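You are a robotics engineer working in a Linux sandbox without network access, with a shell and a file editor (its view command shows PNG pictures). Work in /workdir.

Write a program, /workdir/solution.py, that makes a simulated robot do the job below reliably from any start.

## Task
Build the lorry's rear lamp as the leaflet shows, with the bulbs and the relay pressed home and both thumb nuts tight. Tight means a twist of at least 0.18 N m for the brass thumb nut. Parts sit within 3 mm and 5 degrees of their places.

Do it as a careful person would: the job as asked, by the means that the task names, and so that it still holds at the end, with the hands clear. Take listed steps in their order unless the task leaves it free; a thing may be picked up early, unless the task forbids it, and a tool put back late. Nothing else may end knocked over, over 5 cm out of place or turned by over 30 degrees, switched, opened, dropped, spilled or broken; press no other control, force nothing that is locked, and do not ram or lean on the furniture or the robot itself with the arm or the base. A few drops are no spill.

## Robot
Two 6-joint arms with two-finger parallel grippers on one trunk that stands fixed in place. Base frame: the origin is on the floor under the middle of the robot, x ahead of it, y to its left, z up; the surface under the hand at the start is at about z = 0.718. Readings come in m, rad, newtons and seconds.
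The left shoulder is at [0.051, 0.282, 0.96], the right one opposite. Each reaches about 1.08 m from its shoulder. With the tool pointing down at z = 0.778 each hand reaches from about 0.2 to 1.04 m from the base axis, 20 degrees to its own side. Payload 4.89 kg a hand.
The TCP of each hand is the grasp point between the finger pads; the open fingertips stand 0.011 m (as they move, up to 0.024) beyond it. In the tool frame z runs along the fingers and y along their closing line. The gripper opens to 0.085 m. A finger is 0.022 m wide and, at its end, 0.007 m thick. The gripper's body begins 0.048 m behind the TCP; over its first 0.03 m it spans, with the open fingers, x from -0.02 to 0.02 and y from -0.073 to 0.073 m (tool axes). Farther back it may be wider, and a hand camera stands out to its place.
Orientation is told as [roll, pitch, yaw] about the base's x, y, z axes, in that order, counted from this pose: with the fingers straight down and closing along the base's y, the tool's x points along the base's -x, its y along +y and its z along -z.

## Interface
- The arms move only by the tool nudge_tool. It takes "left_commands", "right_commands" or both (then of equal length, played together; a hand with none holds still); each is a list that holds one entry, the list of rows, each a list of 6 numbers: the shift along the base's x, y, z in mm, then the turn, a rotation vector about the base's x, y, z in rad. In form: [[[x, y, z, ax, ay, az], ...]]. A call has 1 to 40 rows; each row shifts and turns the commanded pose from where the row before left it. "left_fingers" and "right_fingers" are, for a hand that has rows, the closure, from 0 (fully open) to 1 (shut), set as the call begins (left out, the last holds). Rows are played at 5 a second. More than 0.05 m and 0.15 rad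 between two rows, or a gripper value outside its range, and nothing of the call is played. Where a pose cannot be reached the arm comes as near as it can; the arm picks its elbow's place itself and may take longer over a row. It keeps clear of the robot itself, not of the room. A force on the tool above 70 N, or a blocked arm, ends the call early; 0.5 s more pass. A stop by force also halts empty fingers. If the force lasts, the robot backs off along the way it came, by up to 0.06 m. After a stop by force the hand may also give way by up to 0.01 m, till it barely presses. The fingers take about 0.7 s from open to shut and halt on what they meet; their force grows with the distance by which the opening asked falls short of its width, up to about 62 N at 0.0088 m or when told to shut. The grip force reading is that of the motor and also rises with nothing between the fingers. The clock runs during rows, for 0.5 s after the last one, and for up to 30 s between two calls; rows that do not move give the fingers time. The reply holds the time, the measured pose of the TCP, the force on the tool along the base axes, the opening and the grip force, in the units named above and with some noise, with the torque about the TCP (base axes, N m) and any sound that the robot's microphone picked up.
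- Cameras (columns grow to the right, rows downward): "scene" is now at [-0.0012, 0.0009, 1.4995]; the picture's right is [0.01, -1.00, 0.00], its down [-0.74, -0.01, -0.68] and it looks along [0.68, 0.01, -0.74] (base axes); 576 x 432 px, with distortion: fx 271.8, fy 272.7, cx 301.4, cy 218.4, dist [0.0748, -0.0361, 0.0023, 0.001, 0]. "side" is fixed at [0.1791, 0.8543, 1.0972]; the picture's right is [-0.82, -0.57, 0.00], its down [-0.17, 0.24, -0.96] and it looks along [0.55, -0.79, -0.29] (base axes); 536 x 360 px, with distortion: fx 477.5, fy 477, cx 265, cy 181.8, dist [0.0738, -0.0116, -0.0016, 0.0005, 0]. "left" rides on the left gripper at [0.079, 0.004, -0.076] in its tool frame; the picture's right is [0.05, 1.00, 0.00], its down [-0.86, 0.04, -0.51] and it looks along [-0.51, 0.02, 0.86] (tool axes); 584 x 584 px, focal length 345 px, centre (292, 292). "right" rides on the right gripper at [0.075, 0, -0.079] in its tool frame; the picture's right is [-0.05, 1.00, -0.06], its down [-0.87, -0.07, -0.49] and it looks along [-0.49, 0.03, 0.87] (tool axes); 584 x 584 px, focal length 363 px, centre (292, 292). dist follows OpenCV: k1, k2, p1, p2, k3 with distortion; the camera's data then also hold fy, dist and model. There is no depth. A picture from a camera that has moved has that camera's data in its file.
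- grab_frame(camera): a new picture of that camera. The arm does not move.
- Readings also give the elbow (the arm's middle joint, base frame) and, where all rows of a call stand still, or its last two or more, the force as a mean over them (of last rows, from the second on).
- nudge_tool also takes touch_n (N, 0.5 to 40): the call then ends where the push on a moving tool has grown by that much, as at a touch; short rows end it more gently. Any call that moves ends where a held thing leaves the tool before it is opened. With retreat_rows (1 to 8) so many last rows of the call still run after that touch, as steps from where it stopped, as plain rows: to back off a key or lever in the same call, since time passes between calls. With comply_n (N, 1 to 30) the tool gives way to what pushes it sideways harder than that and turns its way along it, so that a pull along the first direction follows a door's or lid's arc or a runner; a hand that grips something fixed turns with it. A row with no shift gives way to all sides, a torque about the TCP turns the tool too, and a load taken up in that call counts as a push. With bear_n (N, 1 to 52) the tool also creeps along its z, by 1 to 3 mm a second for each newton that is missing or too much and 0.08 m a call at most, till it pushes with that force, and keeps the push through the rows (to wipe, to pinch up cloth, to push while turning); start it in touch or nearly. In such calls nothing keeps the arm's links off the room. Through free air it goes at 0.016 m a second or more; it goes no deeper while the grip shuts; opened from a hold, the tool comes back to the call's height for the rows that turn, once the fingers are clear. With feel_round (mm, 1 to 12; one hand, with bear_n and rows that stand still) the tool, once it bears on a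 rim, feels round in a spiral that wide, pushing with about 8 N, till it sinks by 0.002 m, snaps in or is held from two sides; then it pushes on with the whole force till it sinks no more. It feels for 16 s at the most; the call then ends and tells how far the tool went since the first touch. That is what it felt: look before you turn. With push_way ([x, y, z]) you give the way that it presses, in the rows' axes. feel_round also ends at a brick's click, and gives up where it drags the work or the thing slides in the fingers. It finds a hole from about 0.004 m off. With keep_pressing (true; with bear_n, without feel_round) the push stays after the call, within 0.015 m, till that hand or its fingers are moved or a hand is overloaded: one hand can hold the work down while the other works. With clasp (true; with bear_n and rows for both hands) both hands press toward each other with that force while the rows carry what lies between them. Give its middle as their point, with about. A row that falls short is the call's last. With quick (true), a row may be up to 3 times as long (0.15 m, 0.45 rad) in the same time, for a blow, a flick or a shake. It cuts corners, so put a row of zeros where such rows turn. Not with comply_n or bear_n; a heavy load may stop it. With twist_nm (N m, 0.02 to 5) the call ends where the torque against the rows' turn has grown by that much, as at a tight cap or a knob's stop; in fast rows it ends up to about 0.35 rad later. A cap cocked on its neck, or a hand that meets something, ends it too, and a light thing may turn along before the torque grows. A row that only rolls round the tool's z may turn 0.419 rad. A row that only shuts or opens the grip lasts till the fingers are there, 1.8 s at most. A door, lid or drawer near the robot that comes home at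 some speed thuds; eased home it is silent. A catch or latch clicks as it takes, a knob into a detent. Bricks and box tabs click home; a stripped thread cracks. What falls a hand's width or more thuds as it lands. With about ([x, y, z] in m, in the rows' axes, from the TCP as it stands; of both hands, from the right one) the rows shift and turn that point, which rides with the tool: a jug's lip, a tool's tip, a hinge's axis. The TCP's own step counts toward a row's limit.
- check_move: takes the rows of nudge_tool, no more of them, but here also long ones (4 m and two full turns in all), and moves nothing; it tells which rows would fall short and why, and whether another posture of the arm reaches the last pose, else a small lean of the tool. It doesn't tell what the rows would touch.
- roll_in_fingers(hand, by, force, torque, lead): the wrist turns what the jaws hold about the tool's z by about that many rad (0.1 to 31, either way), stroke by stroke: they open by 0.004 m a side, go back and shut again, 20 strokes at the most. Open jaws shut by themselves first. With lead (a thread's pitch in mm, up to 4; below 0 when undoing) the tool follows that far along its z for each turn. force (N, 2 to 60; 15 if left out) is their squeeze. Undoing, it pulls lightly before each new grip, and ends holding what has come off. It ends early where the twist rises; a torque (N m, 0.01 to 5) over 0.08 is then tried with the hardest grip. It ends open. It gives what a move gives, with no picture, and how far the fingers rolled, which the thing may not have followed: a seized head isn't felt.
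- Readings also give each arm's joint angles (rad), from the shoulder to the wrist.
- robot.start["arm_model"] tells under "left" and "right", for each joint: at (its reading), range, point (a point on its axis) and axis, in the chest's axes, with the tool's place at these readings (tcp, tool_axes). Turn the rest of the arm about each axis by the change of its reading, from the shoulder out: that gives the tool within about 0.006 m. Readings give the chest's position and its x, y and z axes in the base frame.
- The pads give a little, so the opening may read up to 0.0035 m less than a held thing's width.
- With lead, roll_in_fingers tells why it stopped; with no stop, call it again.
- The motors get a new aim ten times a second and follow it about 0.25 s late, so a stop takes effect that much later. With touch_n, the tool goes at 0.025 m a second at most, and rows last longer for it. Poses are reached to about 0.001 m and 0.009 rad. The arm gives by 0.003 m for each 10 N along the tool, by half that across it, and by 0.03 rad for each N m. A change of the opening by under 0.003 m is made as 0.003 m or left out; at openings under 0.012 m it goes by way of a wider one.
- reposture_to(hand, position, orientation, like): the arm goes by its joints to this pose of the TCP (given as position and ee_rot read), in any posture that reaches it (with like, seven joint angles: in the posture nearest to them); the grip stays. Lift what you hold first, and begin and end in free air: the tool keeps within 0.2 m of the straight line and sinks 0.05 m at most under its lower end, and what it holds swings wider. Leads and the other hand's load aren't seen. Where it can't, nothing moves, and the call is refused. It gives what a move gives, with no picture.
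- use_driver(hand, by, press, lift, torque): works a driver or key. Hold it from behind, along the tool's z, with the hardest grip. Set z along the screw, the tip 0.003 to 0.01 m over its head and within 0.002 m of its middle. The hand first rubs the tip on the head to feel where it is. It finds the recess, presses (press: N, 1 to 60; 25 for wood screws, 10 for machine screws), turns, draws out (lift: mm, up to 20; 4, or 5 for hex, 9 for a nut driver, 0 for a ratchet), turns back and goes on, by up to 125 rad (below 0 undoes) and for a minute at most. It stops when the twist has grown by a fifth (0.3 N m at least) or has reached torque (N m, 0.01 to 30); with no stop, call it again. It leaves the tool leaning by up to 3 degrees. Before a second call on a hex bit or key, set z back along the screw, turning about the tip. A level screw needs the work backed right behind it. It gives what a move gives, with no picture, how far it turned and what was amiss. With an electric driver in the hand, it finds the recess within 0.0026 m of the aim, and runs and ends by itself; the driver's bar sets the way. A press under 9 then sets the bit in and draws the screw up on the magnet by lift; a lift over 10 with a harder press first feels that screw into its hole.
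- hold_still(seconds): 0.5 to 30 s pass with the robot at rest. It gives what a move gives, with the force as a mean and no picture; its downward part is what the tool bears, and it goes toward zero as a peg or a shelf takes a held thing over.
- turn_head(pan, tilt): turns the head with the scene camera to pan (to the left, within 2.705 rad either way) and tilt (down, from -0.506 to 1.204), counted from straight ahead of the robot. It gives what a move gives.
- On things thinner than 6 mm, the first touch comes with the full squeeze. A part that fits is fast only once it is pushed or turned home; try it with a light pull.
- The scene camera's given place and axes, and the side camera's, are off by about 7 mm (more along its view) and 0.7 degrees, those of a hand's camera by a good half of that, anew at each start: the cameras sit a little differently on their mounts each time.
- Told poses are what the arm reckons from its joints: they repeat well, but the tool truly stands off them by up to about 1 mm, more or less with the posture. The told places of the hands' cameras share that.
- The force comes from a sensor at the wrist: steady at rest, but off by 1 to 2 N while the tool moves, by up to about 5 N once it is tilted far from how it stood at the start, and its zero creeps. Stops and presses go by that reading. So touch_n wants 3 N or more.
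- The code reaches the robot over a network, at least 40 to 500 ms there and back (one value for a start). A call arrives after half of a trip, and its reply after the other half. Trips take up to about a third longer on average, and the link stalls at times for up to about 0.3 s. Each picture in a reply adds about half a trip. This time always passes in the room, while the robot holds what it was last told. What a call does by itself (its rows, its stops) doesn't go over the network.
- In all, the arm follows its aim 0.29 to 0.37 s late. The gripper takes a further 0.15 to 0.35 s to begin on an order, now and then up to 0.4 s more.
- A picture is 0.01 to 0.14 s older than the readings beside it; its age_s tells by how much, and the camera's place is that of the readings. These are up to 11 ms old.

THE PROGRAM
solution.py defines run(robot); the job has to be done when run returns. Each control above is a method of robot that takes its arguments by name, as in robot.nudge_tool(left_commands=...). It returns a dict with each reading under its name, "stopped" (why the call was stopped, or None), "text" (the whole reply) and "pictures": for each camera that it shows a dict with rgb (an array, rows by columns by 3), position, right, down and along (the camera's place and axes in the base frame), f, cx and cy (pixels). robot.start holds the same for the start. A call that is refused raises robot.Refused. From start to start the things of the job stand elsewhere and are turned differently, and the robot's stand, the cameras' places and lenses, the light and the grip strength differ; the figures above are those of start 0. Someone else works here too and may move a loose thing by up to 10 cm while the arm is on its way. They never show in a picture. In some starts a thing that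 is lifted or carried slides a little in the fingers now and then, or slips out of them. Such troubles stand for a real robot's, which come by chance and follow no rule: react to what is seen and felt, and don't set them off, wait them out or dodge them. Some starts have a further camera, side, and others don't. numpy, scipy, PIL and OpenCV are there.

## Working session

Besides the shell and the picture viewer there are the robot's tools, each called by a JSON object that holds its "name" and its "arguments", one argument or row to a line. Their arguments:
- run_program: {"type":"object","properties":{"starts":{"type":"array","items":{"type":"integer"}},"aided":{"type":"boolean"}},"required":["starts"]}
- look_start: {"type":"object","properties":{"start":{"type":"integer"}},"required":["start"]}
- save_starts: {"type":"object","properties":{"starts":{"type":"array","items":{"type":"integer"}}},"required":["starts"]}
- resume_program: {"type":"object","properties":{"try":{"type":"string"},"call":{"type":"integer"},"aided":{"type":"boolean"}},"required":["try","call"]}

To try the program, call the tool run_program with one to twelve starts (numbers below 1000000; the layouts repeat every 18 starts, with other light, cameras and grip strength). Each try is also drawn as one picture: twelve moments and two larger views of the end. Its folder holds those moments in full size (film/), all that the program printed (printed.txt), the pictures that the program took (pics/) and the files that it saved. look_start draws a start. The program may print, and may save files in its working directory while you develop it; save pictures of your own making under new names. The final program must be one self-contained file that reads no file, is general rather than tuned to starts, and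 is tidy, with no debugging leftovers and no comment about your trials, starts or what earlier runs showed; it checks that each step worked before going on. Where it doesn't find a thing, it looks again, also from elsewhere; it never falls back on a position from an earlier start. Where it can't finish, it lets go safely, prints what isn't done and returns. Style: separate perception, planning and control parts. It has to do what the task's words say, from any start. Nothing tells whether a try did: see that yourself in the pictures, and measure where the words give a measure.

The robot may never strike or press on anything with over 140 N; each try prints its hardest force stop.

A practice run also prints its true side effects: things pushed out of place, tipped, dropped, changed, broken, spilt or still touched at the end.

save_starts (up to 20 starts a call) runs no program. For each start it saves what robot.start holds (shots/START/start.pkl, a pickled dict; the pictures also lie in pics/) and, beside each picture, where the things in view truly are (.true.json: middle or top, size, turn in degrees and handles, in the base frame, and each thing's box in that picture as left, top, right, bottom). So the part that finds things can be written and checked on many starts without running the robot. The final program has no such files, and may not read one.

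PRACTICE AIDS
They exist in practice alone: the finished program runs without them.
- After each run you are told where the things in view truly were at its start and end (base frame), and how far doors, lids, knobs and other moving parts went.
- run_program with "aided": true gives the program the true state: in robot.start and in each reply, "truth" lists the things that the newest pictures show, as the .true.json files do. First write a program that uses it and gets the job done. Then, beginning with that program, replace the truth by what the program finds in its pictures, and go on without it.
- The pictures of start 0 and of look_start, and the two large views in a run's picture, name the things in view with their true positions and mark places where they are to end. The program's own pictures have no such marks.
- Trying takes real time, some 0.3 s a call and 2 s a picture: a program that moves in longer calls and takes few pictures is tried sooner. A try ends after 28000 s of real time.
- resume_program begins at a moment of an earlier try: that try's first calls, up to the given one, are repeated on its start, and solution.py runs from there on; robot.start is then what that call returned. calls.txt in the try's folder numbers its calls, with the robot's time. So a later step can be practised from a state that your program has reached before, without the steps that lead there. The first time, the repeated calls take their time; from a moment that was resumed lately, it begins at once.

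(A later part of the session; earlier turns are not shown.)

```bash
cd /workdir && cat src/m_scout.py src/n_fitter.py src/z_job.py; cat dev/drops.py dev/mk.sh dev/dr.sh
```

```text
class Scout:
    """Takes the cameras to where they are needed and keeps the site up to date."""

    # For the left hand: x and y in the housing's drawing, distance, yaw, tilts about the base's x and y, picture row.
    CALIBRATION = [(-20, 0, 0.30, 0, 0, 0, 0.0), (-20, 0, 0.25, 0, 0, -22, -0.25), (-20, 0, 0.25, 0, -25, 0, -0.25),
                   (-20, 0, 0.21, 0, 0, 0, -0.45), (-20, 0, 0.27, -80, 0, 0, -0.25), (-20, 0, 0.25, -150, 0, 0, -0.25),
                   (-20, 0, 0.25, -40, 0, 15, -0.25), (-20, 0, 0.25, 70, 0, 0, -0.25), (-30, -170, 0.35, 0, 0, 15, -0.2),
                   (-220, -120, 0.35, 0, 0, 15, -0.2), (-220, 80, 0.35, 0, 0, 15, -0.2)]
    SURVEY = [(-60, 130), (-60, -190), (-260, -170), (-430, -150), (-430, 50), (-250, 40), (-290, 240), (-440, 240)]

    def __init__(self, robot, arms):
        self.robot, self.arms, self.site = robot, arms, None

    def look(self, hand, target, distance, yaw=0, tilt=(0, 0), row=-0.25):
        """A list of one view of the target, or of none if the hand can't get one."""
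        mirror = hand.arm.outward[1]
        tool = plan_view(hand.arm, hand.camera, self.site, target, distance, mirror * yaw * DEG,
                         np.array([mirror * tilt[0], tilt[1], 0]) * DEG, row)
        if tool is None:
            return []
        try:
            self.arms.travel(hand, tool, self.site.skyline(), OPEN)
        except Mishap:
            return []
        return [hand.look()]

    def overview(self):
        """The head camera's picture, with the arms out of the way, and the housing's rough pose in it."""
        for hand in self.arms.hands:
            self.arms.park(hand)
        for head in (None, (0.0, 0.85), (0.25, 0.75), (-0.25, 0.95)):
            if head:
                self.robot.turn_head(pan=head[0], tilt=head[1])
            view = View(self.robot.grab_frame(camera="scene")["pictures"]["scene"])
            pose, score = spot_housing(view, TABLE_HEIGHT + 0.02)
            if score > 0.4:
                return view, pose
        raise Trouble("the lamp's housing is not to be seen")

    def measure_housing(self, hand):
        """Calibrates a hand's camera on the housing. Gives the housing's pose and the kit's scale."""
        guess = self.site.housing
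        for farther in (0.0, 0.04, 0.02):
            views = []
            for x, y, distance, yaw, *tilt, row in self.CALIBRATION:
                target = guess.to_world(np.array([hand.arm.outward[1] * x, y, 0]) * self.site.kit.mm)
                views += self.look(hand, target, distance + farther, yaw, tilt, row)
            hand.mount_error, pose, scale, scores = calibrate(views, guess)
            if (scores > 0.35).sum() >= 7:
                return pose, scale
            guess = self.overview()[1]
        raise Trouble("the lamp's housing can't be measured")

    def set_up(self):
        """Finds the housing, what stands round it, and the parts."""
        overview, pose = self.overview()
        self.site, views = Site(pose, Kit(0.97)), []
        for hand in reversed(self.arms.hands):
            pose, scale = self.measure_housing(hand)
            if not views:
                self.site = Site(pose, Kit(scale))
            elif norm(self.site.frame.p - pose.p) < 4 * MM:
                hand.bias = self.site.frame.p - pose.p
                hand.aim = hand.aim.shifted(hand.bias)
                frame = Pose(self.site.frame.p, turn(EZ * bearing(pose.x + self.site.frame.x)))
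                self.site = Site(frame, Kit((scale + self.site.kit.scale) / 2))
            self.arms.skyline = self.site.skyline()
            views += self.survey(hand)
        site = self.site
        site.others = [find_leaflet(site, best_views(views, site.at(0, 230).p, 0.2, 8))] + find_cloth(site, overview)
        self.follow_housing()
        self.take_stock(views, site.parts)
        return site

    def take_stock(self, views, parts):
        """Finds these parts afresh, kind by kind, in views of the whole table."""
        site = self.site
        for part in parts:
            part.pose = None
        for thorough, kind in itertools.product((False, True), dict.fromkeys(part.kind for part in site.parts)):
            missing = [part for part in parts if part.kind is kind and not part.pose]
            tiles = self.tiles(site.cradle.p, 0.16) if kind is site.kit.bezel and not thorough else self.tiles()
            if missing:
                find_parts(site, missing, views, tiles, thorough)

    def follow_housing(self):
        """Looks whether the housing, which lies loose, has moved, and notes where to."""
        site = self.site
        for reach in (0.0, 0.03, 0.12):
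            views = self.look(self.arms.working, site.housing.p, 0.28 + 0.5 * reach, row=-0.15)
            pose = housing_near(site, views, reach)
            if pose:
                if norm(pose.p - site.housing.p) > 0.4 * MM or angle_between(pose.x, site.housing.x) > 0.15 * DEG:
                    site.move_housing(pose)
                return
        raise Trouble("the lamp's housing is no longer to be seen")

    def survey(self, hand, yaw=0):
        return [view for x, y in self.SURVEY
                for view in self.look(hand, self.site.at(hand.arm.outward[1] * x, y, -15).p, 0.3, yaw, (0, 15), -0.2)]

    def tiles(self, near=np.zeros(3), within=np.inf):
        """The middles of squares that cover the table, or the part of it near a point."""
        spots = [self.site.at(x, y).p for x in range(-495, 590, 90) for y in range(-300, 420, 90) if abs(x) > 160 or y < 250]
        return [self.site.floor(spot) for spot in spots if norm(flat(spot - near)) < within]

    def whereabouts(self, part, last):
        """Where a part may be: where it last was, the likeliest places round there, then those all over the table."""
        if last:
            yield last
        for attempt in range(0 if last else 2, 5):
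            if attempt < 2:
                hand, spot = self.arms.nearest(last.p), self.site.floor(part.kind.middle(last))
                views = [view for yaw, tilt in ((-45, 15), (45, 15), (0, -10))
                         for view in self.look(hand, spot, 0.3, yaw + 50 * attempt, (0, tilt), -0.15)]
                tiles = self.tiles(spot, 0.19)
            else:
                views = [view for hand in self.arms.hands for view in self.survey(hand, 30 * (attempt % 3 - 1))]
                tiles = self.tiles()
                self.take_stock(views, [part] + [other for other in self.site.parts if not other.seated])
                if part.pose:
                    yield part.pose
            for thorough in (False, True):
                for pose, _ in candidates(self.site, [part], views, tiles, thorough)[:2]:
                    yield pose

    def close_ups(self, part, aside):
        """A steep view of a part, and a slanting one from about the side on which its tilt shows best."""
        hand, distance = self.arms.nearest(part.middle), 0.175 + 0.55 * part.kind.radius
        across = hand.arm.outward[1] * wrap(2 * bearing(part.pose.z) + np.pi) / 2 / DEG
        yaw = aside + (across if abs(part.pose.z[2]) < 0.7 else 30)
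        slanting = self.look(hand, part.middle, distance + 0.02, yaw, (0, -20), -0.2)
        return self.look(hand, part.middle, distance, yaw - np.copysign(70, yaw), (0, 0), -0.3) + slanting

    def inspect(self, part, earlier_looks):
        """Measures a part from close by, each time from other sides, and searches for it if it isn't where it was."""
        tried = []
        for guess in self.whereabouts(part, part.pose):
            spot = part.kind.middle(guess)
            looks = sum(norm(spot - other) < 0.008 for other in tried)
            part.pose = guess
            views = self.close_ups(part, (0, -25, 25)[(earlier_looks + looks) % 3]) if looks < 3 else []
            part.pose = examine(self.site, part, views) if views else None
            if part.pose:
                return
            tried.append(spot)
        raise Trouble(f"a {part.kind.name} is not to be found")

    def sees_in(self, part, seat, height=0.0):
        """Whether the working hand, from where it is, sees the part at this height in its seat."""
        view = self.arms.working.look()
        self.follow_housing()
        part.pose = seat.at(height)
        return seen_at(self.site.kit, part.kind, part.pose, mask_lenses(self.site, part, view))


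class Fitter:
    """Picks parts up, sets them in, presses them home and tightens them."""

    NUT_TORQUE = 0.3
    HARDEST_PRESS = 54.0

    def __init__(self, arms, scout):
        self.arms, self.scout, self.site, self.kit = arms, scout, scout.site, scout.site.kit

    def bring(self, part, seat):
        """Takes a part to its seat, with as many looks and new grips as that needs."""
        shunned, why = [], "it kept needing a new grip"
        for attempt in range(12):
            try:
                self.scout.inspect(part, attempt)
                if part.is_in(seat):
                    return
                plan = plan_transfer([hand.arm for hand in self.arms.hands], self.site, part, seat, shunned)
                if plan is None:
                    raise Mishap("no grip has room")
                shunned.append(plan.pick.tool)
                hand = self.arms.hand_of(plan.arm)
                self.take(hand, part, plan)
                self.set_down(hand, plan)
                if plan.place is seat and self.scout.sees_in(part, seat):
                    return
            except Mishap as mishap:
                why = str(mishap)
                self.let_go()
                self.scout.follow_housing()
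        raise Trouble(f"a {part.kind.name} did not get to its seat: {why}")

    def take(self, hand, part, plan):
        """Grips a part, provided it still lies where it was seen."""
        tool, width = plan.pick.tool, plan.grip.width
        self.arms.travel(hand, clear_of(tool, part.kind, part.pose), self.site.obstacles(), plan.pick.opening)
        hand.settle()
        if not seen_at(self.kit, part.kind, part.pose, mask_lenses(self.site, part, hand.look())):
            raise Mishap("it was no longer where it had been seen")
        if not hand.move([tool], 0.005, touch_n=5):
            hand.settle()
        if norm(hand.tool.p - tool.p) > 3 * MM:
            raise Mishap("the fingers did not get round it")
        hand.set_fingers(width - SQUEEZE)
        if abs(hand.opening - width) > 3 * MM:
            hand.set_fingers(max(plan.pick.opening, hand.opening + 6 * MM))
            raise Mishap("the fingers did not close on it")
        miss = hand.tool.inverse() @ tool
        hand.part, hand.grip, hand.width = part, plan.grip, hand.opening
        hand.held = Pose(miss.p * (1, 0, 1), miss.R) @ plan.grip.pose.inverse()

    def set_down(self, hand, plan):
        """Sets the held part in its place and lets go. What sits fast in its seat, or is the bezel half on, stays there."""
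        place = plan.place
        tool = plan.put.tool.shifted(-EZ * place.release) @ (hand.held @ plan.grip.pose).inverse()
        above = tool.shifted(EZ * (place.rim + 0.016))
        is_there = norm(flat(tool.p - hand.aim.p)) < 0.01
        if not is_there or self.draw_out(hand, above):
            self.arms.travel(hand, above, self.site.obstacles(hand.part))
            height = self.lower(hand, tool, place)
            stays = -4 * MM < height < (place.rim - 6 * MM if place.ledge else place.inside)
            if not stays and self.draw_out(hand, above):
                raise Mishap("it would not go in")
            hand.shift(EZ * max(place.release - height, 0.5 * MM), stride=0.005)
        self.release(hand, plan.put.opening, place.release)

    def draw_out(self, hand, above):
        """Lifts the held part, unless it proves to sit fast. Gives whether it came."""
        start = hand.aim
        if hand.move([above], 0.005, touch_n=7) and hand.holds:
            hand.move([start], 0.005, rest=1)
            return False
        return True

    def lower(self, hand, tool, place):
        """Lowers the held part till it rests, feeling for its seat if it lands short. Gives how high it then is."""
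        def height():
            if not hand.holds:
                raise Mishap("it slipped out of the fingers")
            return (hand.tool.p - tool.p)[2]

        def touch_down():
            hand.shift(-EZ * (height() + 0.008), stride=0.003, touch_n=5)

        height()
        stopped = hand.move([tool.shifted(EZ * (place.rim + 0.008))], 0.005, touch_n=5)
        if not stopped:
            hand.settle()
        for rim in (place.rim, place.ledge) if place.ledge else ():
            stopped = stopped or hand.move([tool.shifted(EZ * (rim + 0.006))], 0.003, touch_n=5)
            stopped = stopped or hand.follow(wiggle(hand.aim, 0.01), touch_n=10)
        touch_down()
        for reach in (4, 6):
            if height() > place.inside:
                hand.play([REST] * 2, bear_n=8, feel_round=reach, push_way=[0, 0, -1])
                hand.aim = Pose(hand.tool.p, hand.aim.R)
                touch_down()
        return height()

    def release(self, hand, opening, drop=0.0):
        """Opens the fingers, notes where the part will rest and lifts the hand clear of it."""
        part, hand.part = hand.part, None
        part.pose = (hand.tool @ hand.held).shifted(-drop * EZ)
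        hand.set_fingers(opening)
        hand.move([clear_of(hand.aim, part.kind, part.pose)], 0.012, rest=1)

    def let_go(self):
        """Frees the working hand: what it still holds is put down in the open."""
        hand = self.arms.working
        if hand.part and hand.holds:
            hand.part.pose = hand.tool @ hand.held
            above = plan_aside(hand.arm, hand.grip, self.site, hand.part).put.tool.shifted(0.035 * EZ)
            hand.move(route(hand.arm, hand.aim, above, self.site.obstacles(hand.part), hand.opening, hand.load), 0.03, 1)
            if hand.holds:
                hand.shift(-0.05 * EZ, stride=0.003, touch_n=5)
        if hand.part:
            self.release(hand, hand.width + 0.012)
        else:
            hand.shift(way_up(hand.aim) * 0.03, stride=0.012)

    def hover_over(self, point, width, part):
        """Brings an upright hand above a point that its fingertips are to reach. Gives the hand and that pose."""
        tools = [Pose(point + EZ * fingertip(width), turn(EZ * yaw * DEG) @ TOOL_DOWN) for yaw in range(0, 360, 15)]
        options = [(best_stance(hand.arm, tools, width, self.site.obstacles(part)), hand) for hand in self.arms.hands]
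        stance, hand = min(options, key=lambda option: option[0].cost - (option[1] is self.arms.working))
        if not stance.tool:
            raise Trouble(f"there is no room for the hand at a {part.kind.name}")
        above = clear_of(stance.tool, part.kind, part.pose)
        self.arms.travel(hand, above, self.site.obstacles(), min(stance.opening, width + 0.01))
        hand.play([REST] * 3)
        hand.settle()
        return hand, stance.tool

    def press_home(self, part, seat):
        """Presses on a part's top with shut fingers, ever harder, till it has snapped in and well beyond."""
        hand, tool = self.hover_over(seat.at(seat.home + part.kind.height).p, 0.0, part)
        above, idle, enough, snapped = hand.aim, hand.force[2], self.HARDEST_PRESS, False

        def feel_top():
            touched = hand.move([tool.shifted(-0.006 * EZ)], 0.002, touch_n=4)
            return (hand.tool.p - tool.p)[2] if touched else -np.inf

        if not -3 * MM < feel_top() < min(4.5 * MM, seat.rim) - seat.home:
            raise Mishap("it did not stand in its socket")
        for _ in range(18):
            stopped = hand.shift(-0.0025 * EZ)
            if not snapped and any(sound in hand.heard for sound in ("snap", "click")):
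                snapped, enough = True, min(enough, hand.force[2] - idle + 12)
            if stopped or hand.force[2] - idle > enough:
                break
        hand.move([above], 0.01, rest=1)
        proud = feel_top()
        hand.move([above], 0.01, rest=1)
        if not -3 * MM < proud < (2.2 if snapped else 1.2) * MM:
            raise Mishap("it did not snap home")
        if not self.scout.sees_in(part, seat, seat.home):
            raise Mishap("it was not seen in its socket")

    def tighten(self, nut, seat):
        """Runs a thumb nut down its stud till it is tight on the bezel."""
        hand, tool = self.hover_over(seat.at(seat.home + 7 * self.kit.mm).p, nut.kind.grips[0].width, nut)
        stopped = None
        for _ in range(6):
            upright = Pose(tool.p, swing(hand.aim.z, -EZ) @ hand.aim.R)
            if hand.move([upright], 0.004, touch_n=5) and norm(hand.tool.p - tool.p) > 3 * MM:
                raise Mishap("the fingers did not get round it")
            hand.settle()
            stopped = hand.call("roll_in_fingers", hand=hand.side, by=20, force=15, torque=self.NUT_TORQUE, lead=1.0)
            hand.aim = hand.tool
            if stopped:
                break
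        hand.move([clear_of(hand.aim, nut.kind, seat.pose)], 0.012, rest=1)
        if "torque asked" not in (stopped or ""):
            raise Mishap("it did not come tight")
        if not self.scout.sees_in(nut, seat, seat.home):
            raise Mishap("it was not seen down on the bezel")


# ======================================================================================
# The job
# ======================================================================================

def leaflet_steps(site):
    """The steps in the leaflet's order, each as its name, the kind and colour of its part, and its seat."""
    for kind, seats in site.seats.items():
        sides = {1: [""], 2: ["left ", "right "], 3: ["left ", "middle ", "right "]}[len(seats)]
        for index, seat in enumerate(seats):
            yield sides[index] + kind.name, kind, LENS_COLOURS[index] if kind is site.kit.lens else None, seat


def do_step(fitter, kind, colour, seat):
    """Fits one part, the one with most room round it, and makes it fast if it is to be."""
    site, kit, why = fitter.site, fitter.kit, None
    loose = [part for part in site.parts if part.kind is kind and not part.seated and colour in (None, part.colour)]
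    part = max(loose, key=lambda part: elbow_room(site, part))
    fasten = {kit.bulb: fitter.press_home, kit.relay: fitter.press_home, kit.nut: fitter.tighten}.get(kind)
    for _ in range(3):
        try:
            fitter.bring(part, seat)
            if fasten:
                fasten(part, seat)
            part.seated = True
            return
        except Mishap as mishap:
            why = mishap
            fitter.let_go()
            fitter.scout.follow_housing()
    raise Trouble(f"a {kind.name} is not fast: {why}")


def run(robot):
    arms, fitter, to_do = Arms(robot), None, ["the whole lamp"]
    try:
        scout = Scout(robot, arms)
        steps = list(leaflet_steps(scout.set_up()))
        fitter, to_do = Fitter(arms, scout), [name for name, *_ in steps]
        for name, *step in steps:
            do_step(fitter, *step)
            to_do.remove(name)
    except (Trouble, Mishap, robot.Refused) as trouble:
        print(f"Stopped: {trouble}.")
        if fitter:
            fitter.let_go()
    if arms.working:
        arms.park(arms.working)
    print("Not done: " + ", ".join(to_do) + "." if to_do else "The lamp is built.")

_RNG=np.random.default_rng(int(np.asarray(0).sum())); _DROPS=[]
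_follow=Hand.follow
def _f(s,path,rest=0,**how):
    if s.part and rest==1 and not how and len(path)>6 and _DROPS and s.part.kind.name in _DROPS and _RNG.random()<0.7:
        _DROPS.remove(s.part.kind.name); k=int(min(_RNG.integers(3,18),len(path)-1))
        r=_follow(s,path[:k]); s.play([REST]*2,min(s.opening+0.012,OPEN)); s.play([REST]*2); s.aim=s.tool
        log('!! DROP',s.part.kind.name,_n(),k,len(path),drawn(_SITE[0],(s.tool@s.held).p).round())
        return 'dropped'
    return _follow(s,path,rest,**how)
Hand.follow=_f
_run2=run
def run(robot):
    global _RNG
    _RNG=np.random.default_rng(int(robot.start['pictures']['scene']['rgb'].astype(int).sum()))
    _DROPS[:]=list(_RNG.choice(['reflector','bulb','lens','bezel','thumb nut','relay'],3,replace=False,p=[.22,.24,.22,.07,.15,.10]))
    _run2(robot)
_do=do_step
def do_step(fitter,kind,colour,seat):
    _do(fitter,kind,colour,seat)
    if kind is fitter.kit.relay:
        site=fitter.site; kit=site.kit
        for seat in site.seats[kit.nut]:
            nut=min((p for p in site.parts if p.kind is kit.nut),key=lambda p:norm(p.pose.p-seat.pose.p))
            hand,tool=fitter.hover_over(seat.at(seat.home+7*kit.mm).p,nut.kind.grips[0].width,nut)
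            def yaw():
                hand.look(); ts=[t for t in _R[0].truth or [] if 'nut' in t['name'] and norm(nut.pose.p-t['centre'])<0.03]; return ts and ts[0]['yaw']
            y0=yaw(); up=hand.aim
            hand.move([tool],0.004,touch_n=5); hand.settle(); hand.play([REST]*3); t0=hand.reading('wrist_torque')[2]; hand.set_fingers(0.0); T=[]
            for i in range(14):
                hand.play([np.r_[0,0,0,0,0,-0.006],REST,REST]); T.append(round(float(hand.reading('wrist_torque')[2]-t0),2))
                if abs(T[-1])>0.2: break
            hand.set_fingers(0.036); hand.aim=hand.tool; hand.move([up],0.012,rest=1)
            log('TWIST',T,y0,yaw())
cd /workdir; if [ "$1" = final ]; then cat src/*.py > solution.py; else cat src/*.py dev/logger.py dev/trace.py $1 > solution.py; fi; python3 -m py_compile solution.py
cd /workdir; B=$1; shift
for s in "$@"; do echo "#### $s"; grep -v '^ *#' runs/${B}_start$s/log.txt | python3 -c "
import sys,re
L=[l.rstrip() for l in sys.stdin]
on=0;k=0
for l in L:
    if l.startswith('===='): on=0; kind=l.split()[2]
    if l.startswith('!! DROP'): on=1;k=0
    if on and not l.startswith(('LETGO','SEEN','HOUSING','INHAND','LOWER','TWIST','END','DRAW')) and 'dropped' not in l and not (l.startswith('SEARCH') and kind not in l) and not (l.startswith('PLAN') and 'None' in l):
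        k+=1
        if k<${N:-14}: print(re.sub(r'\.\d\b','',l).replace('EXAMINE','EX').replace(' '+kind,'',not l.startswith('!!'))[:110])
"; done
```

```bash
cd /workdir && cat dev/ed.py dev/lib.py dev/v4.py; cat dev/trace.py; ls runs | tail -14
```

```text
def sub(f,a,b):
    f='/workdir/'+f; s=open(f).read(); assert s.count(a)==1,(f,a,s.count(a)); open(f,'w').write(s.replace(a,b))
def between(f,a,z,b):
    f='/workdir/'+f; s=open(f).read(); assert s.count(a)==1,(f,a,s.count(a)); i=s.index(a); j=s.index(z,i+1) if z else len(s); open(f,'w').write(s[:i]+b+s[j:])
import glob,pickle,sys,os
for _f in sorted(glob.glob('/workdir/src/[a-y]_*.py')): exec(compile(open(_f).read(),_f,'exec'))
np.set_printoptions(precision=2,suppress=True,linewidth=200)
R0=np.diag([-1.,1.,-1.])
CAL=pickle.load(open('/workdir/dev/cal.pkl','rb'))
def mount(e): return Pose(e[:3]*1e-3,turn(e[3:6]*1e-3))
def load(f,h,m=Pose()):
    d=pickle.load(open(f,'rb')); l=d['last']
    v=View(d['pic'],m,Pose(l[h+'_position'],Rotation.from_euler('xyz',l[h+'_ee_rot']).as_matrix()@R0),l[h+'_opening']); v.d=d
    return v
def draw(view,items,zoom=3,size=None,label='',mask=False):
    """crop round first item with outline dots"""
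    lines=[Outline(s,p,view,5) for s,p in items]
    uv=np.vstack([l.uv for l in lines]+[view.project(items[0][1].p)[None]]); c=(uv.min(0)+uv.max(0))/2; r=np.ptp(uv,axis=0).max()/2*1.15+8
    W=size or int(2*r*zoom); z=W/(2*r)
    M=np.array([[z,0,W/2-c[0]*z],[0,z,W/2-c[1]*z]]); src=view.rgb[:,:,::-1].copy()
    if mask: src[...,2]=np.where(view.clear>0,src[...,2],np.minimum(src[...,2].astype(int)+50,255))
    im=cv2.warpAffine(src,M,(W,W),flags=cv2.INTER_CUBIC)
    for l in lines:
        for p,e in zip(l.uv,l.evidence(l.uv)):
            q=(M@np.r_[p,1]*16).round().astype(int); cv2.circle(im,tuple(q),18,(0,255,0) if e>0.4 else (255,0,255),-1,cv2.LINE_AA,4)
    cv2.putText(im,label,(3,14),0,.5,(0,255,255),1,cv2.LINE_AA)
    return im
def sheet(ims,cols,out='/workdir/pics/m.png'):
    ims=list(ims); H=max(i.shape[0] for i in ims);W=max(i.shape[1] for i in ims)
    ims=[cv2.copyMakeBorder(i,0,H-i.shape[0],0,W-i.shape[1],cv2.BORDER_CONSTANT) for i in ims]
    while len(ims)%cols: ims.append(np.zeros_like(ims[0]))
    cv2.imwrite(out,np.vstack([np.hstack(ims[i:i+cols]) for i in range(0,len(ims),cols)]))
def calls(run):
    out=[]; f=open('/workdir/runs/%s/calls.pkl'%run,'rb')
    while True:
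        try: out.append(pickle.load(f))
        except EOFError: return out
def unpic(p): return dict(p,rgb=cv2.imdecode(p['rgb'],1))
exec(open('/workdir/dev/cals.txt').read())
def cal(s,h):
    c=np.array(CALS[s,h]); return Pose(c[:3],turn(c[3:6])),Pose(c[6:9],turn(EZ*c[9])),Kit(c[10])
def views_of(run,mounts=None):
    s=int(run.split('start')[1]); rd={}; out={}
    for i,(n,kw,rep) in enumerate(calls(run)):
        if n!='grab_frame': rd.update(rep)
        elif kw['camera'] in ('left','right'):
            h=kw['camera']; m=mounts[h] if mounts else cal(s,h)[0]
            v=View(unpic(rep['pictures'][h]),m,Pose(rd[h+'_position'],Rotation.from_euler('xyz',rd[h+'_ee_rot']).as_matrix()@R0),rd[h+'_opening']); v.truth=rep.get('truth'); v.side=h; v.n=i; out[i]=v
    return out
def crop(v,c,r,W=300):
    uv=v.project(np.array(c)); k=r*v.f[0]/v.depth(np.array(c)); z=W/2/k
    return cv2.warpAffine(v.rgb[:,:,::-1].copy(),np.array([[z,0,W/2-uv[0]*z],[0,z,W/2-uv[1]*z]]),(W,W),flags=cv2.INTER_CUBIC)
def dataset(run):
    L=open('/workdir/runs/%s/log.txt'%run).read().split('\n'); C={}
    for l in L:
        if l.startswith('CAL'): c=np.array(eval(l[l.index('['):l.index(']')+1])); C[l.split()[1]]=(Pose(c[:3],turn(c[3:6])),Pose(c[6:9],turn(EZ*c[9])),c[10])
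    V=views_of(run,{h:c[0] for h,c in C.items()}); T={}
    for l in L:
        if l.startswith('VIEW'): w=l.split(); V[int(w[1])].tag=w[2:]
    for v in V.values():
        for t in v.truth:
            if any(k in t['name'] for k in ('reflector','bulb','lens','nut','relay','bezel','leaflet','housing')) and not any(norm(np.array(t['centre'])-u['centre'])<0.004 for u in T.values()): T[len(T)]=t
    return list(V.values()),C,list(T.values())
def ds(s):
    run=[os.path.basename(os.path.dirname(f)) for f in glob.glob('/workdir/runs/*_start%d/cal2.pkl'%s)][0]
    V,_,T=dataset(run); C=pickle.load(open('/workdir/runs/%s/cal2.pkl'%run,'rb'))
    S=Pose((C['left'][2]+C['right'][2])/2,C['left'][3])
    for v in V:
        c=C[v.side]; v.told=v.told.shifted(S.p-c[2]); v.tool=v.tool.shifted(S.p-c[2]); v.eye=v.told@Pose(c[0],c[1]); v.mask_hand()
    return V,S,Kit((C['left'][4]+C['right'][4])/2),T
def closeups(V,t): return [v for v in V if v.tag[0]=='close' and norm(np.array(eval(v.tag[2]))-t['centre'])<0.004]
def keeps(run):
    out=[]; f=open('/workdir/runs/%s/keep.pkl'%run,'rb')
    while True:
        try: out.append(pickle.load(f))
        except EOFError: return out
MID={'bezel':5,'lens':28,'reflector':13,'relay':9.5,'thumb nut':7.5,'bulb':23.5}
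class Run:
    def __init__(s,run):
        s.name=run; s.C=calls(run); s.K=keeps(run); s.s=[k for k in s.K if k[0]=='site'][0][2]; s.site=Site(Pose(*s.s['frame']),Kit(s.s['scale'])); s.kit=s.site.kit
        s.rd={}; rd={}
        for i,(n,kw,rep) in enumerate(s.C):
            if n!='grab_frame': rd=dict(rd,**rep)
            s.rd[i]=rd
    def kind(s,name): return getattr(s.kit,name.split()[-1])
    def view(s,i):
        n,kw,rep=s.C[i]; h=kw['camera']; rd=s.rd[i]; b=s.s['bias'][h]; p=unpic(rep['pictures'][h])
        v=View(dict(p,position=p['position']+b),Pose(*s.s[h]),Pose(rd[h+'_position']+b,Rotation.from_euler('xyz',rd[h+'_ee_rot']).as_matrix()@R0),rd[h+'_opening']); v.truth=rep.get('truth'); v.side=h; v.n=i
        return v
    def before(s,i,k=1): return [s.view(j) for j in [j for j in range(i+1) if s.C[j][0]=='grab_frame'][-k:]]
def drawn(site,p): return site.frame.to_local(p)/site.kit.mm
exec(open('/workdir/dev/lib.py').read())
ims=[];RS={}
for a in sys.argv[2:]:
    s,n=a.split(':'); n=int(n); R=RS.get(s) or Run(sys.argv[1]+'_start'+s); RS={s:R}; k=[k for k in R.K if k[0]=='examine' and k[1]==n][0][2]; kind=R.kind(k['kind']); G=Pose(*k['guess']); g=kind.middle(G); site=R.site
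    V=R.before(n,2)[::-1]; ts=[t for t in V[0].truth or [] if kind.name in t['name']]
    t=min(ts,key=lambda t:norm(g-t['centre'])) if ts else dict(centre=g,tilt=-1)
    F=[pin_down(site,kind,G,V)]+any_way_up(site,kind,g,V)
    print(a,'T',t['tilt'],drawn(site,np.array(t['centre'])),' | '.join('e%.0f t%d s%.2f x%d %s'%(norm(P.to_world([0,0,MID[kind.name]*R.kit.mm])-t['centre'])*1000,round(angle_between(P.z,EZ)/DEG),sc,explained(kind.shape,P,V),'' if is_possible(site,kind,P) else 'NO') for P,sc in F[:5]))
    P=max(F,key=lambda f:explained(kind.shape,f[0],V))[0]
    ims+=[draw(v,[(kind.shape,P)],size=230,label=a) for v in V]
sheet(ims,6)

import time as _time
MID={'bezel':5,'lens':28,'reflector':13,'relay':9.5,'thumb nut':7.5,'bulb':23.5}
_R=[None]; _SITE=[None]
def drawn(site,p): return site.frame.to_local(p)/site.kit.mm
def vs_truth(kind,pose):
    if pose is None: return 'None'
    site=_SITE[0]; m=pose.to_world([0,0,MID[kind.name]*site.kit.mm]); ts=[t for t in (_R[0].truth or []) if kind.name in t['name']]
    o='at%s t%.0f'%(drawn(site,m).round(1),angle_between(pose.z,EZ)/DEG)
    if ts:
        t=min(ts,key=lambda t:norm(m-t['centre'])); o+=' err%s T%s'%(((m-t['centre'])*1000).round(1),t['tilt'])
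    return ' '.join(o.split())
def _wrap(owner,name,after=None,before=None):
    f=owner[name] if isinstance(owner,dict) else getattr(owner,name)
    def g(*a,**k):
        if before: before(*a,**k)
        t=_time.process_time()
        try: r=f(*a,**k)
        except (Mishap,Trouble) as e:
            log('!!',name,type(e).__name__,e,'#%d'%_R[0].n); raise
        if after: after(r,*a,**k)
        return r
    owner.__setitem__(name,g) if isinstance(owner,dict) else setattr(owner,name,g)
G=globals()
def _n(): return '#%d'%_R[0].n
def _ex(r,site,part,views): _SITE[0]=site; log('EXAMINE',_n(),part.kind.name,vs_truth(part.kind,r),'s%.2f'%match(part.kind.shape,r,views) if r else 'was '+vs_truth(part.kind,part.pose)); _keep('examine',kind=part.kind.name,guess=part.pose,pose=r)
_wrap(G,'examine',_ex)
def _seen(r,kit,kind,pose,view):
    shape=kit.globe if kind is kit.bulb else kind.shape; ray=unit(kind.middle(pose)-view.eye.p); ac=unit(cross(ray,view.eye.y))
    P,s=fit(shape,pose,[view],freedoms([0.002*ac,0.002*cross(ray,ac)]))
    log('SEEN' if r else 'NOTSEEN',_n(),kind.name,vs_truth(kind,pose),'s%.2f'%s,((P.p-pose.p)*1000).round(1)); _keep('seen',kind=kind.name,pose=pose,r=r)
_wrap(G,'seen_at',_seen)
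def _pl(p,arms,site,part,seat,shunned=()):
    log('PLAN',part.kind.name,p and '%s c%.1f tilt%d/%d w%.0f op%.0f/%.0f %s'%('LR'[arms.index(p.arm)],p.cost,round(angle_between(p.pick.tool.z,-EZ)/DEG),round(angle_between(p.put.tool.z,-EZ)/DEG),p.grip.width*1000,p.pick.opening*1000,p.put.opening*1000,'seat' if p.place is seat else drawn(site,p.place.pose.p).round()))
_wrap(G,'plan_transfer',_pl)
_KF=open('keep.pkl','wb')
def _keep(what,**k): _pk.dump((what,_R[0].n,{a:((b.p,b.R) if isinstance(b,Pose) else b) for a,b in k.items()}),_KF); _KF.flush()
def _su(site,sc):
    _SITE[0]=site; log('SITE',site.frame.p*1000,bearing(site.frame.x)/DEG,site.kit.scale,[h.bias*1000 for h in sc.arms.hands])
    _keep('site',frame=site.frame,scale=site.kit.scale,**{h.side:h.mount_error for h in sc.arms.hands},bias={h.side:h.bias for h in sc.arms.hands})
    keep=_R[0].truth; _R[0].truth=list(_R[0].all.values())
    for p in site.parts: log('FOUND',p.kind.name,vs_truth(p.kind,p.pose))
    _R[0].truth=keep
_wrap(Scout,'set_up',_su)
_wrap(Scout,'measure_housing',lambda r,s,h:log('CAL',_n(),h.side,r[0].p*1000,bearing(r[0].x)/DEG,r[1]))
def _ca(r,site,parts,views,tiles,thorough=False):
    if _SITE[0] or thorough: _SITE[0]=site; log('SEARCH',_n(),thorough,parts[0].kind.name,[drawn(site,parts[0].kind.middle(p)).round().tolist() for p,_ in r[:3]])
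_wrap(G,'candidates',_ca)
for _m in ('take','set_down','press_home','tighten','bring'): _wrap(Fitter,_m)
def _lb(s,hand,tool,place):
    if _R[0].truth is not None: hand.look(); log('INHAND',_n(),vs_truth(hand.part.kind,hand.tool@hand.held))
_wrap(Fitter,'lower',lambda r,s,hand,tool,place:log('LOWER',_n(),((hand.tool.p-tool.p)*1000).round(1)),_lb)
_wrap(Fitter,'draw_out',lambda r,s,hand,above:log('DRAW',_n(),r))
_wrap(Fitter,'let_go',before=lambda s:log('LETGO',_n()))
def _hn(r,site,views,reach):
    t=[t for t in (_R[0].truth or []) if 'housing' in t['name']]
    log('HOUSING',_n(),r and '%s %.2f s%.2f'%(drawn(site,r.p)[:2].round(1),wrap(bearing(r.x)-bearing(site.frame.x))/DEG,match(site.kit.housing,r,views)),t and drawn(site,np.array(t[0]['centre']))[:2].round(1)); _keep('housing',pose=r)
_wrap(G,'housing_near',_hn)
_wrap(G,'do_step',before=lambda f,kind,colour,seat:log('==== STEP',kind.name,colour or '',_n(),'t%.0f'%f.arms.hands[0].readings['time']))
_run=run
def run(robot):
    _R[0]=Logged(robot)
    try: _run(_R[0])
    except Exception:
        import traceback; log(traceback.format_exc()); raise
    log('END')
015_start81
015_start87
016_start100
016_start101
016_start103
016_start104
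016_start106
016_start107
016_start91
016_start92
016_start93
016_start95
016_start96
016_start99
```

```bash
cd /workdir && N=12 sh dev/dr.sh 016 $(ls runs | grep ^016 | sed 's/.*start//') | cut -c1-100 | head -230
```

```text
#### 100
!! DROP reflector #96 16 18 [-80.  25.  61.]
EX #105 None was at[-80 24 74] t0 err[-5 -1. 48] T25
SEARCH #111 False [[-80, 121, 9], [-3, 147, 8], [79, 165, 8]]
EX #115 at[-77 120. 10] t22 err[ 88 -9 -14] T25 s0.21
PLAN L c4 tilt2/24 w49 op65/65 seat
!! take Mishap the fingers did not close on it #126
EX #133 at[-75 119 7] t24 err[ 88. -11 -16] T25 s0.20
PLAN L c23 tilt0/24 w49 op65/65 seat
NOTSEEN #135 at[-75 119 7] t24 err[ 88. -11 -16] T25 s0.08 [ 0  0 -0]
!! take Mishap it was no longer where it had been seen #135
EX #142 at[-76 119 8] t144 err[ 88 -10 -15] T25 s0.22
#### 101
!! DROP reflector #121 14 15 [ 0. 24. 64.]
EX #130 None was at[-0. 24 76] t1 err[-0 0 58] T0
SEARCH #136 False [[21, 171, 8], [98, 154, 7], [-63, 178, 9]]
EX #140 at[ 18 172 1] t23 err[135 -31 -11] T0 s0.21
EX #147 at[ 15 171 -1] t15 err[135 -28 -14] T0 s0.21
EX #154 at[ 18 165 -1] t172 err[129 -30 -14] T0 s0.27
EX #161 at[ 19 167 -4. ] t171 err[131 -31 -17. ] T0 s0.23
EX #168 at[ 18 167 -0] t169 err[131 -30 -14. ] T0 s0.26
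EX #175 at[ 19 168 -4] t172 err[132. -32 -17] T0 s0.22
EX #182 at[ 17 165 -0] t172 err[129 -29 -14. ] T0 s0.24
EX #189 at[ 20 169 -4] t172 err[133. -32 -17] T0 s0.24
#### 103
!! DROP reflector #121 12 26 [-273.  118.   60.]
EX #130 None was at[-273 118 72] t2 err[ 0 2 67] T21
SEARCH #136 False [[-272, 121, 12]]
EX #140 at[-271 118 5] t23 err[ 0 0 -0] T21 s0.39
PLAN L c1 tilt12/12 w50 op66/66 seat
!! DROP lens #408 16 20 [27. 16. 92.]
EX #417 None was at[ 26 15 119] t0 err[ -13 -106. 91] T0
SEARCH #423 False []
SEARCH #423 True [[61, -131, 5], [61, -131, 5]]
EX #427 at[ 58 -142 4] t94 err[ 0 0 -0] T94 s0.46
PLAN R c3 tilt40/55 w55 op71/71 seat
!! DROP thumb nut #529 16 27 [77. 99. 93.]
EX #538 nut None was at[ 76 99 100] t5 err[ 0 -1 107] T0
SEARCH #544 False nut [[76, 99, -5], [76, 99, -5]]
EX #548 nut at[76. 99 -7] t0 err[ 0 -0 0] T0 s0.52
PLAN nut R c1 tilt12/12 w26 op42/42 seat
NOTSEEN #550 nut at[76. 99 -7] t0 err[ 0 -0 0] T0 s0.00 [ 0. -0.  0.]
!! take Mishap it was no longer where it had been seen #550
EX #557 nut at[76 99 -7] t0 err[ 0 -0 0] T0 s0.41
PLAN nut R c1 tilt12/12 w26 op42/42 seat
#### 104
!! DROP thumb nut #411 10 21 [-11. -78.  95.]
EX #420 nut None was at[-11 -77 102] t0 err[ 9 0 102] T90
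SEARCH #426 False nut []
SEARCH #426 True nut [[-11, -90, -2], [-11, -90, -2], [-11, -90, -2]]
EX #430 nut None was at[-11 -87 -2. ] t90 err[-0. -0. 0] T90
EX #434 nut None was at[-11 -87 -2. ] t90 err[-0. -0. 0] T90
SEARCH #440 False nut []
SEARCH #440 True nut [[-11, -90, -2], [-11, -90, -2], [-11, -90, -2]]
EX #444 nut None was at[-11 -87 -2. ] t90 err[-0 -0 0] T90
SEARCH #477 False nut [[292, 190, -5]]
SEARCH #477 True nut [[292, 189, -4], [-11, -90, -2], [-81, 25, 53]]
#### 106
!! DROP reflector #120 11 16 [-52. -44.  61.]
EX #129 None was at[-52 -44 73] t0 err[ 0 -0 60] T0
SEARCH #135 False [[-58, 162, 5]]
EX #139 at[-62 158 1] t173 err[129 -25 -10] T0 s0.25
EX #146 at[-60 159 -1] t172 err[130 -27 -13] T0 s0.26
EX #153 at[-58 158 2] t156 err[129 -29 -9] T0 s0.22
EX #160 at[-59 162 -2] t168 err[133 -28 -14] T0 s0.25
EX #167 at[-60 159. -1] t173 err[130 -27 -13] T0 s0.26
EX #174 at[-61 157 -0] t174 err[128 -26 -12] T0 s0.23
EX #181 at[-62 157 1. ] t174 err[129. -25 -11] T0 s0.28
EX #188 None was at[-62 157 1. ] t174 err[129. -25 -11] T0
#### 107
!! DROP reflector #98 11 15 [-133.   -2.   63.]
EX #107 None was at[-132 -2 75] t0 err[-1 0 55] T6
SEARCH #113 False [[-76, 155, 7], [2, 153, 7]]
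EX #117 at[-80 156 7] t18 err[150 -42. -8] T6 s0.19
EX #124 at[-79 155 6] t25 err[149 -42 -9. ] T6 s0.20
EX #131 at[-79 154 7] t27 err[149 -42 -8] T6 s0.21
EX #138 at[-80 155 7] t26 err[149 -41 -8] T6 s0.23
EX #145 at[-78 158 2] t27 err[152 -43 -13] T6 s0.21
EX #152 at[-78 157 3. ] t29 err[152 -43 -12] T6 s0.21
EX #159 at[-81. 147 4] t175 err[142 -41 -11] T6 s0.23
EX #166 at[-79 152 13] t165 err[146 -42 -2] T6 s0.21
#### 91
!! DROP reflector #118 8 18 [-202.  176.   63.]
EX #127 None was at[-202 175 76] t0 err[-0 -1 72] T0
SEARCH #133 False [[-203, 176, 5], [-93, 163, 5], [-14, 166, 12]]
EX #137 at[-203. 175 -2. ] t0 err[-0 -0 -0] T0 s0.42
PLAN L c0 tilt0/0 w46 op62/62 seat
!! set_down Mishap it would not go in #150
EX #161 at[-110 -209 -11. ] t0 err[-0 -0 0] T0 s0.41
PLAN R c0 tilt0/0 w46 op62/62 seat
!! DROP bulb #317 6 35 [-421.   42.  117.]
EX #326 None was at[-444 43 121] t80 err[-20 339 89] T0
SEARCH #332 False []
SEARCH #332 True [[-273, 198, 68]]
EX #336 None was at[-262 199 66] t80 err[143 187. 38] T0
SEARCH #342 False []
SEARCH #342 True []
SEARCH #375 False []
SEARCH #375 True [[157, 265, 25], [8, 5, 55], [125, 266, 27]]
EX #379 None was at[ 5 7 44] t16 err[-15. -7. 18] T0
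SEARCH #379 False []
#### 92
!! DROP reflector #95 11 15 [-129.   56.   60.]
EX #104 None was at[-128 56 73] t0 err[-0 -0 58] T0
SEARCH #110 False [[-93, 163, 5], [-10, 157, 4]]
EX #114 None was at[-91 161 -1] t17 err[102 -42 -15] T0
EX #118 at[ -8. 151 6] t25 err[ 88 -124 -7] T0 s0.20
EX #125 at[-11 152 0] t19 err[ 89 -121 -13] T0 s0.23
EX #132 at[-11 152 -0] t17 err[ 89 -121 -13] T0 s0.23
EX #139 at[-12 143 9] t175 err[ 80 -119 -4] T0 s0.20
EX #146 at[ -8 147 0] t172 err[ 84 -123 -13] T0 s0.27
EX #153 at[ -8 146 1. ] t172 err[ 83 -123 -12] T0 s0.27
EX #160 at[-12 143 7] t176 err[ 80 -119 -6. ] T0 s0.22
#### 93
!! DROP bulb #207 14 22 [-285.  -99.   62.]
EX #216 None was at[-282 -75 63] t86 err[-86 -20. 68] T81
SEARCH #222 False [[-303, 1, -2], [-122, -137, -11]]
EX #226 at[-307 10 -4] t80 err[0 0 1] T81 s0.39
PLAN L c4 tilt45/35 w25 op35/41 seat
!! DROP lens #408 14 21 [113.  -8.  91.]
EX #417 None was at[113. -7 119] t0 err[ -41 -189 91] T0
SEARCH #423 False []
SEARCH #423 True [[204, -166, 5], [194, -147, 53]]
EX #427 at[ 207 -178 4] t94 err[2 0 0] T94 s0.40
PLAN R c3 tilt50/45 w55 op71/71 seat
#### 95
!! DROP reflector #97 13 14 [-80.  23.  61.]
EX #106 None was at[-80 23 74] t0 err[-0 0 61] T0
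SEARCH #112 False [[10, 166, 5], [68, 183, 14], [-66, 142, 6]]
EX #116 at[ 7 165 -1] t16 err[131 -96 -13] T0 s0.20
EX #123 None was at[ 7 165 -1] t16 err[131 -96 -13] T0
SEARCH #129 False [[10, 169, 6], [78, 197, 8], [84, 192, 12]]
EX #133 at[ 6 165 1] t23 err[131 -95 -10] T0 s0.21
EX #140 None was at[ 6 165 1] t23 err[131 -95 -10] T0
SEARCH #146 False [[10, 168, 5], [79, 199, 4], [77, 199, 1]]
EX #150 None was at[ 7 167 -1] t20 err[133 -96 -13] T0
EX #155 None was at[ 79 197 -2] t17 err[ 157 -169 -14] T0
!! DROP bulb #272 17 28 [-183.    8.   86.]
EX #281 None was at[-187 20. 105] t34 err[-23 8 108] T80
SEARCH #287 False [[-180, 55, -2], [-32, 189, -8]]
EX #291 at[-181 44 -4] t80 err[-0 0 1. ] T80 s0.46
PLAN L c25 tilt15/0 w47 op63/63 [-198. -213.  -17.]
EX #311 at[-174 -212 -13] t80 err[-0. 0 1] T81 s0.28
PLAN L c3 tilt45/35 w25 op41/41 seat
!! DROP bezel #553 11 12 [-0. 24. 98.]
EX #562 None was at[ -0 24. 103] t0 err[ 0 0 92] T0
SEARCH #568 False []
SEARCH #568 True []
SEARCH #574 False []
SEARCH #574 True []
SEARCH #607 False []
SEARCH #607 True []
SEARCH #607 False []
SEARCH #607 True []
SEARCH #641 False []
#### 96
!! DROP reflector #98 8 16 [ -82. -150.   62.]
EX #107 None was at[ -81 -149 75] t0 err[-10 -18 82] T0
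SEARCH #113 False [[-102, -140, -4]]
EX #117 at[-102 -139 -11. ] t0 err[-0 0 0] T0 s0.34
PLAN L c0 tilt0/0 w47 op63/63 seat
!! DROP bulb #249 17 34 [-122.  156.   99.]
EX #258 None was at[-140 154 112] t54 err[-62 75 120. ] T81
SEARCH #264 False [[-72, 220, -11]]
EX #268 at[-61 222 -13] t80 err[0 0. 0] T81 s0.40
EX #275 at[-61 221 -13] t80 err[-0. -0 0] T81 s0.37
PLAN L c58 tilt15/0 w45 op55/61 [ -22. -209.  -17.]
EX #301 at[ -43 -201 -13] t80 err[ 0 -0 0] T81 s0.30
PLAN L c3 tilt55/25 w24 op40/40 seat
!! DROP thumb nut #509 12 22 [56. 77. 96.]
EX #518 nut None was at[ 55 77 103] t0 err[-30. 6 107. ] T180
SEARCH #524 False nut [[62, 109, -10]]
EX #528 nut at[ 62 109 -11] t0 err[ 0. 0 -2] T180 s0.48
PLAN nut L c17 tilt0/0 w25 op41/41 seat
!! set_down Mishap it would not go in #541
EX #552 nut at[-165 -211. -20] t2 err[ 0 -0 -3] T180 s0.53
PLAN nut L c13 tilt10/12 w25 op41/41 seat
#### 99
!! DROP reflector #146 16 18 [-1. 24. 61.]
EX #155 None was at[-0 24. 73] t0 err[-1 -0. 59] T0
SEARCH #161 False [[65, 156, 9], [-13, 171, 7], [-91, 177, 16]]
EX #165 None was at[ 63. 156 2] t19 err[135 -46 -10] T0
EX #169 at[-18. 168 9] t31 err[138. 34 -4] T0 s0.22
PLAN L c18 tilt4/35 w49 op65/65 seat
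!! take Mishap the fingers did not close on it #178
EX #185 at[-16 167 11] t164 err[137 33 -1] T0 s0.20
EX #192 at[-15 166 6] t161 err[136 31 -6] T0 s0.20
EX #199 at[-14 168 -3] t171 err[138 31 -16] T0 s0.21
EX #206 at[-17 165 7] t175 err[134 33 -5] T0 s0.21
```

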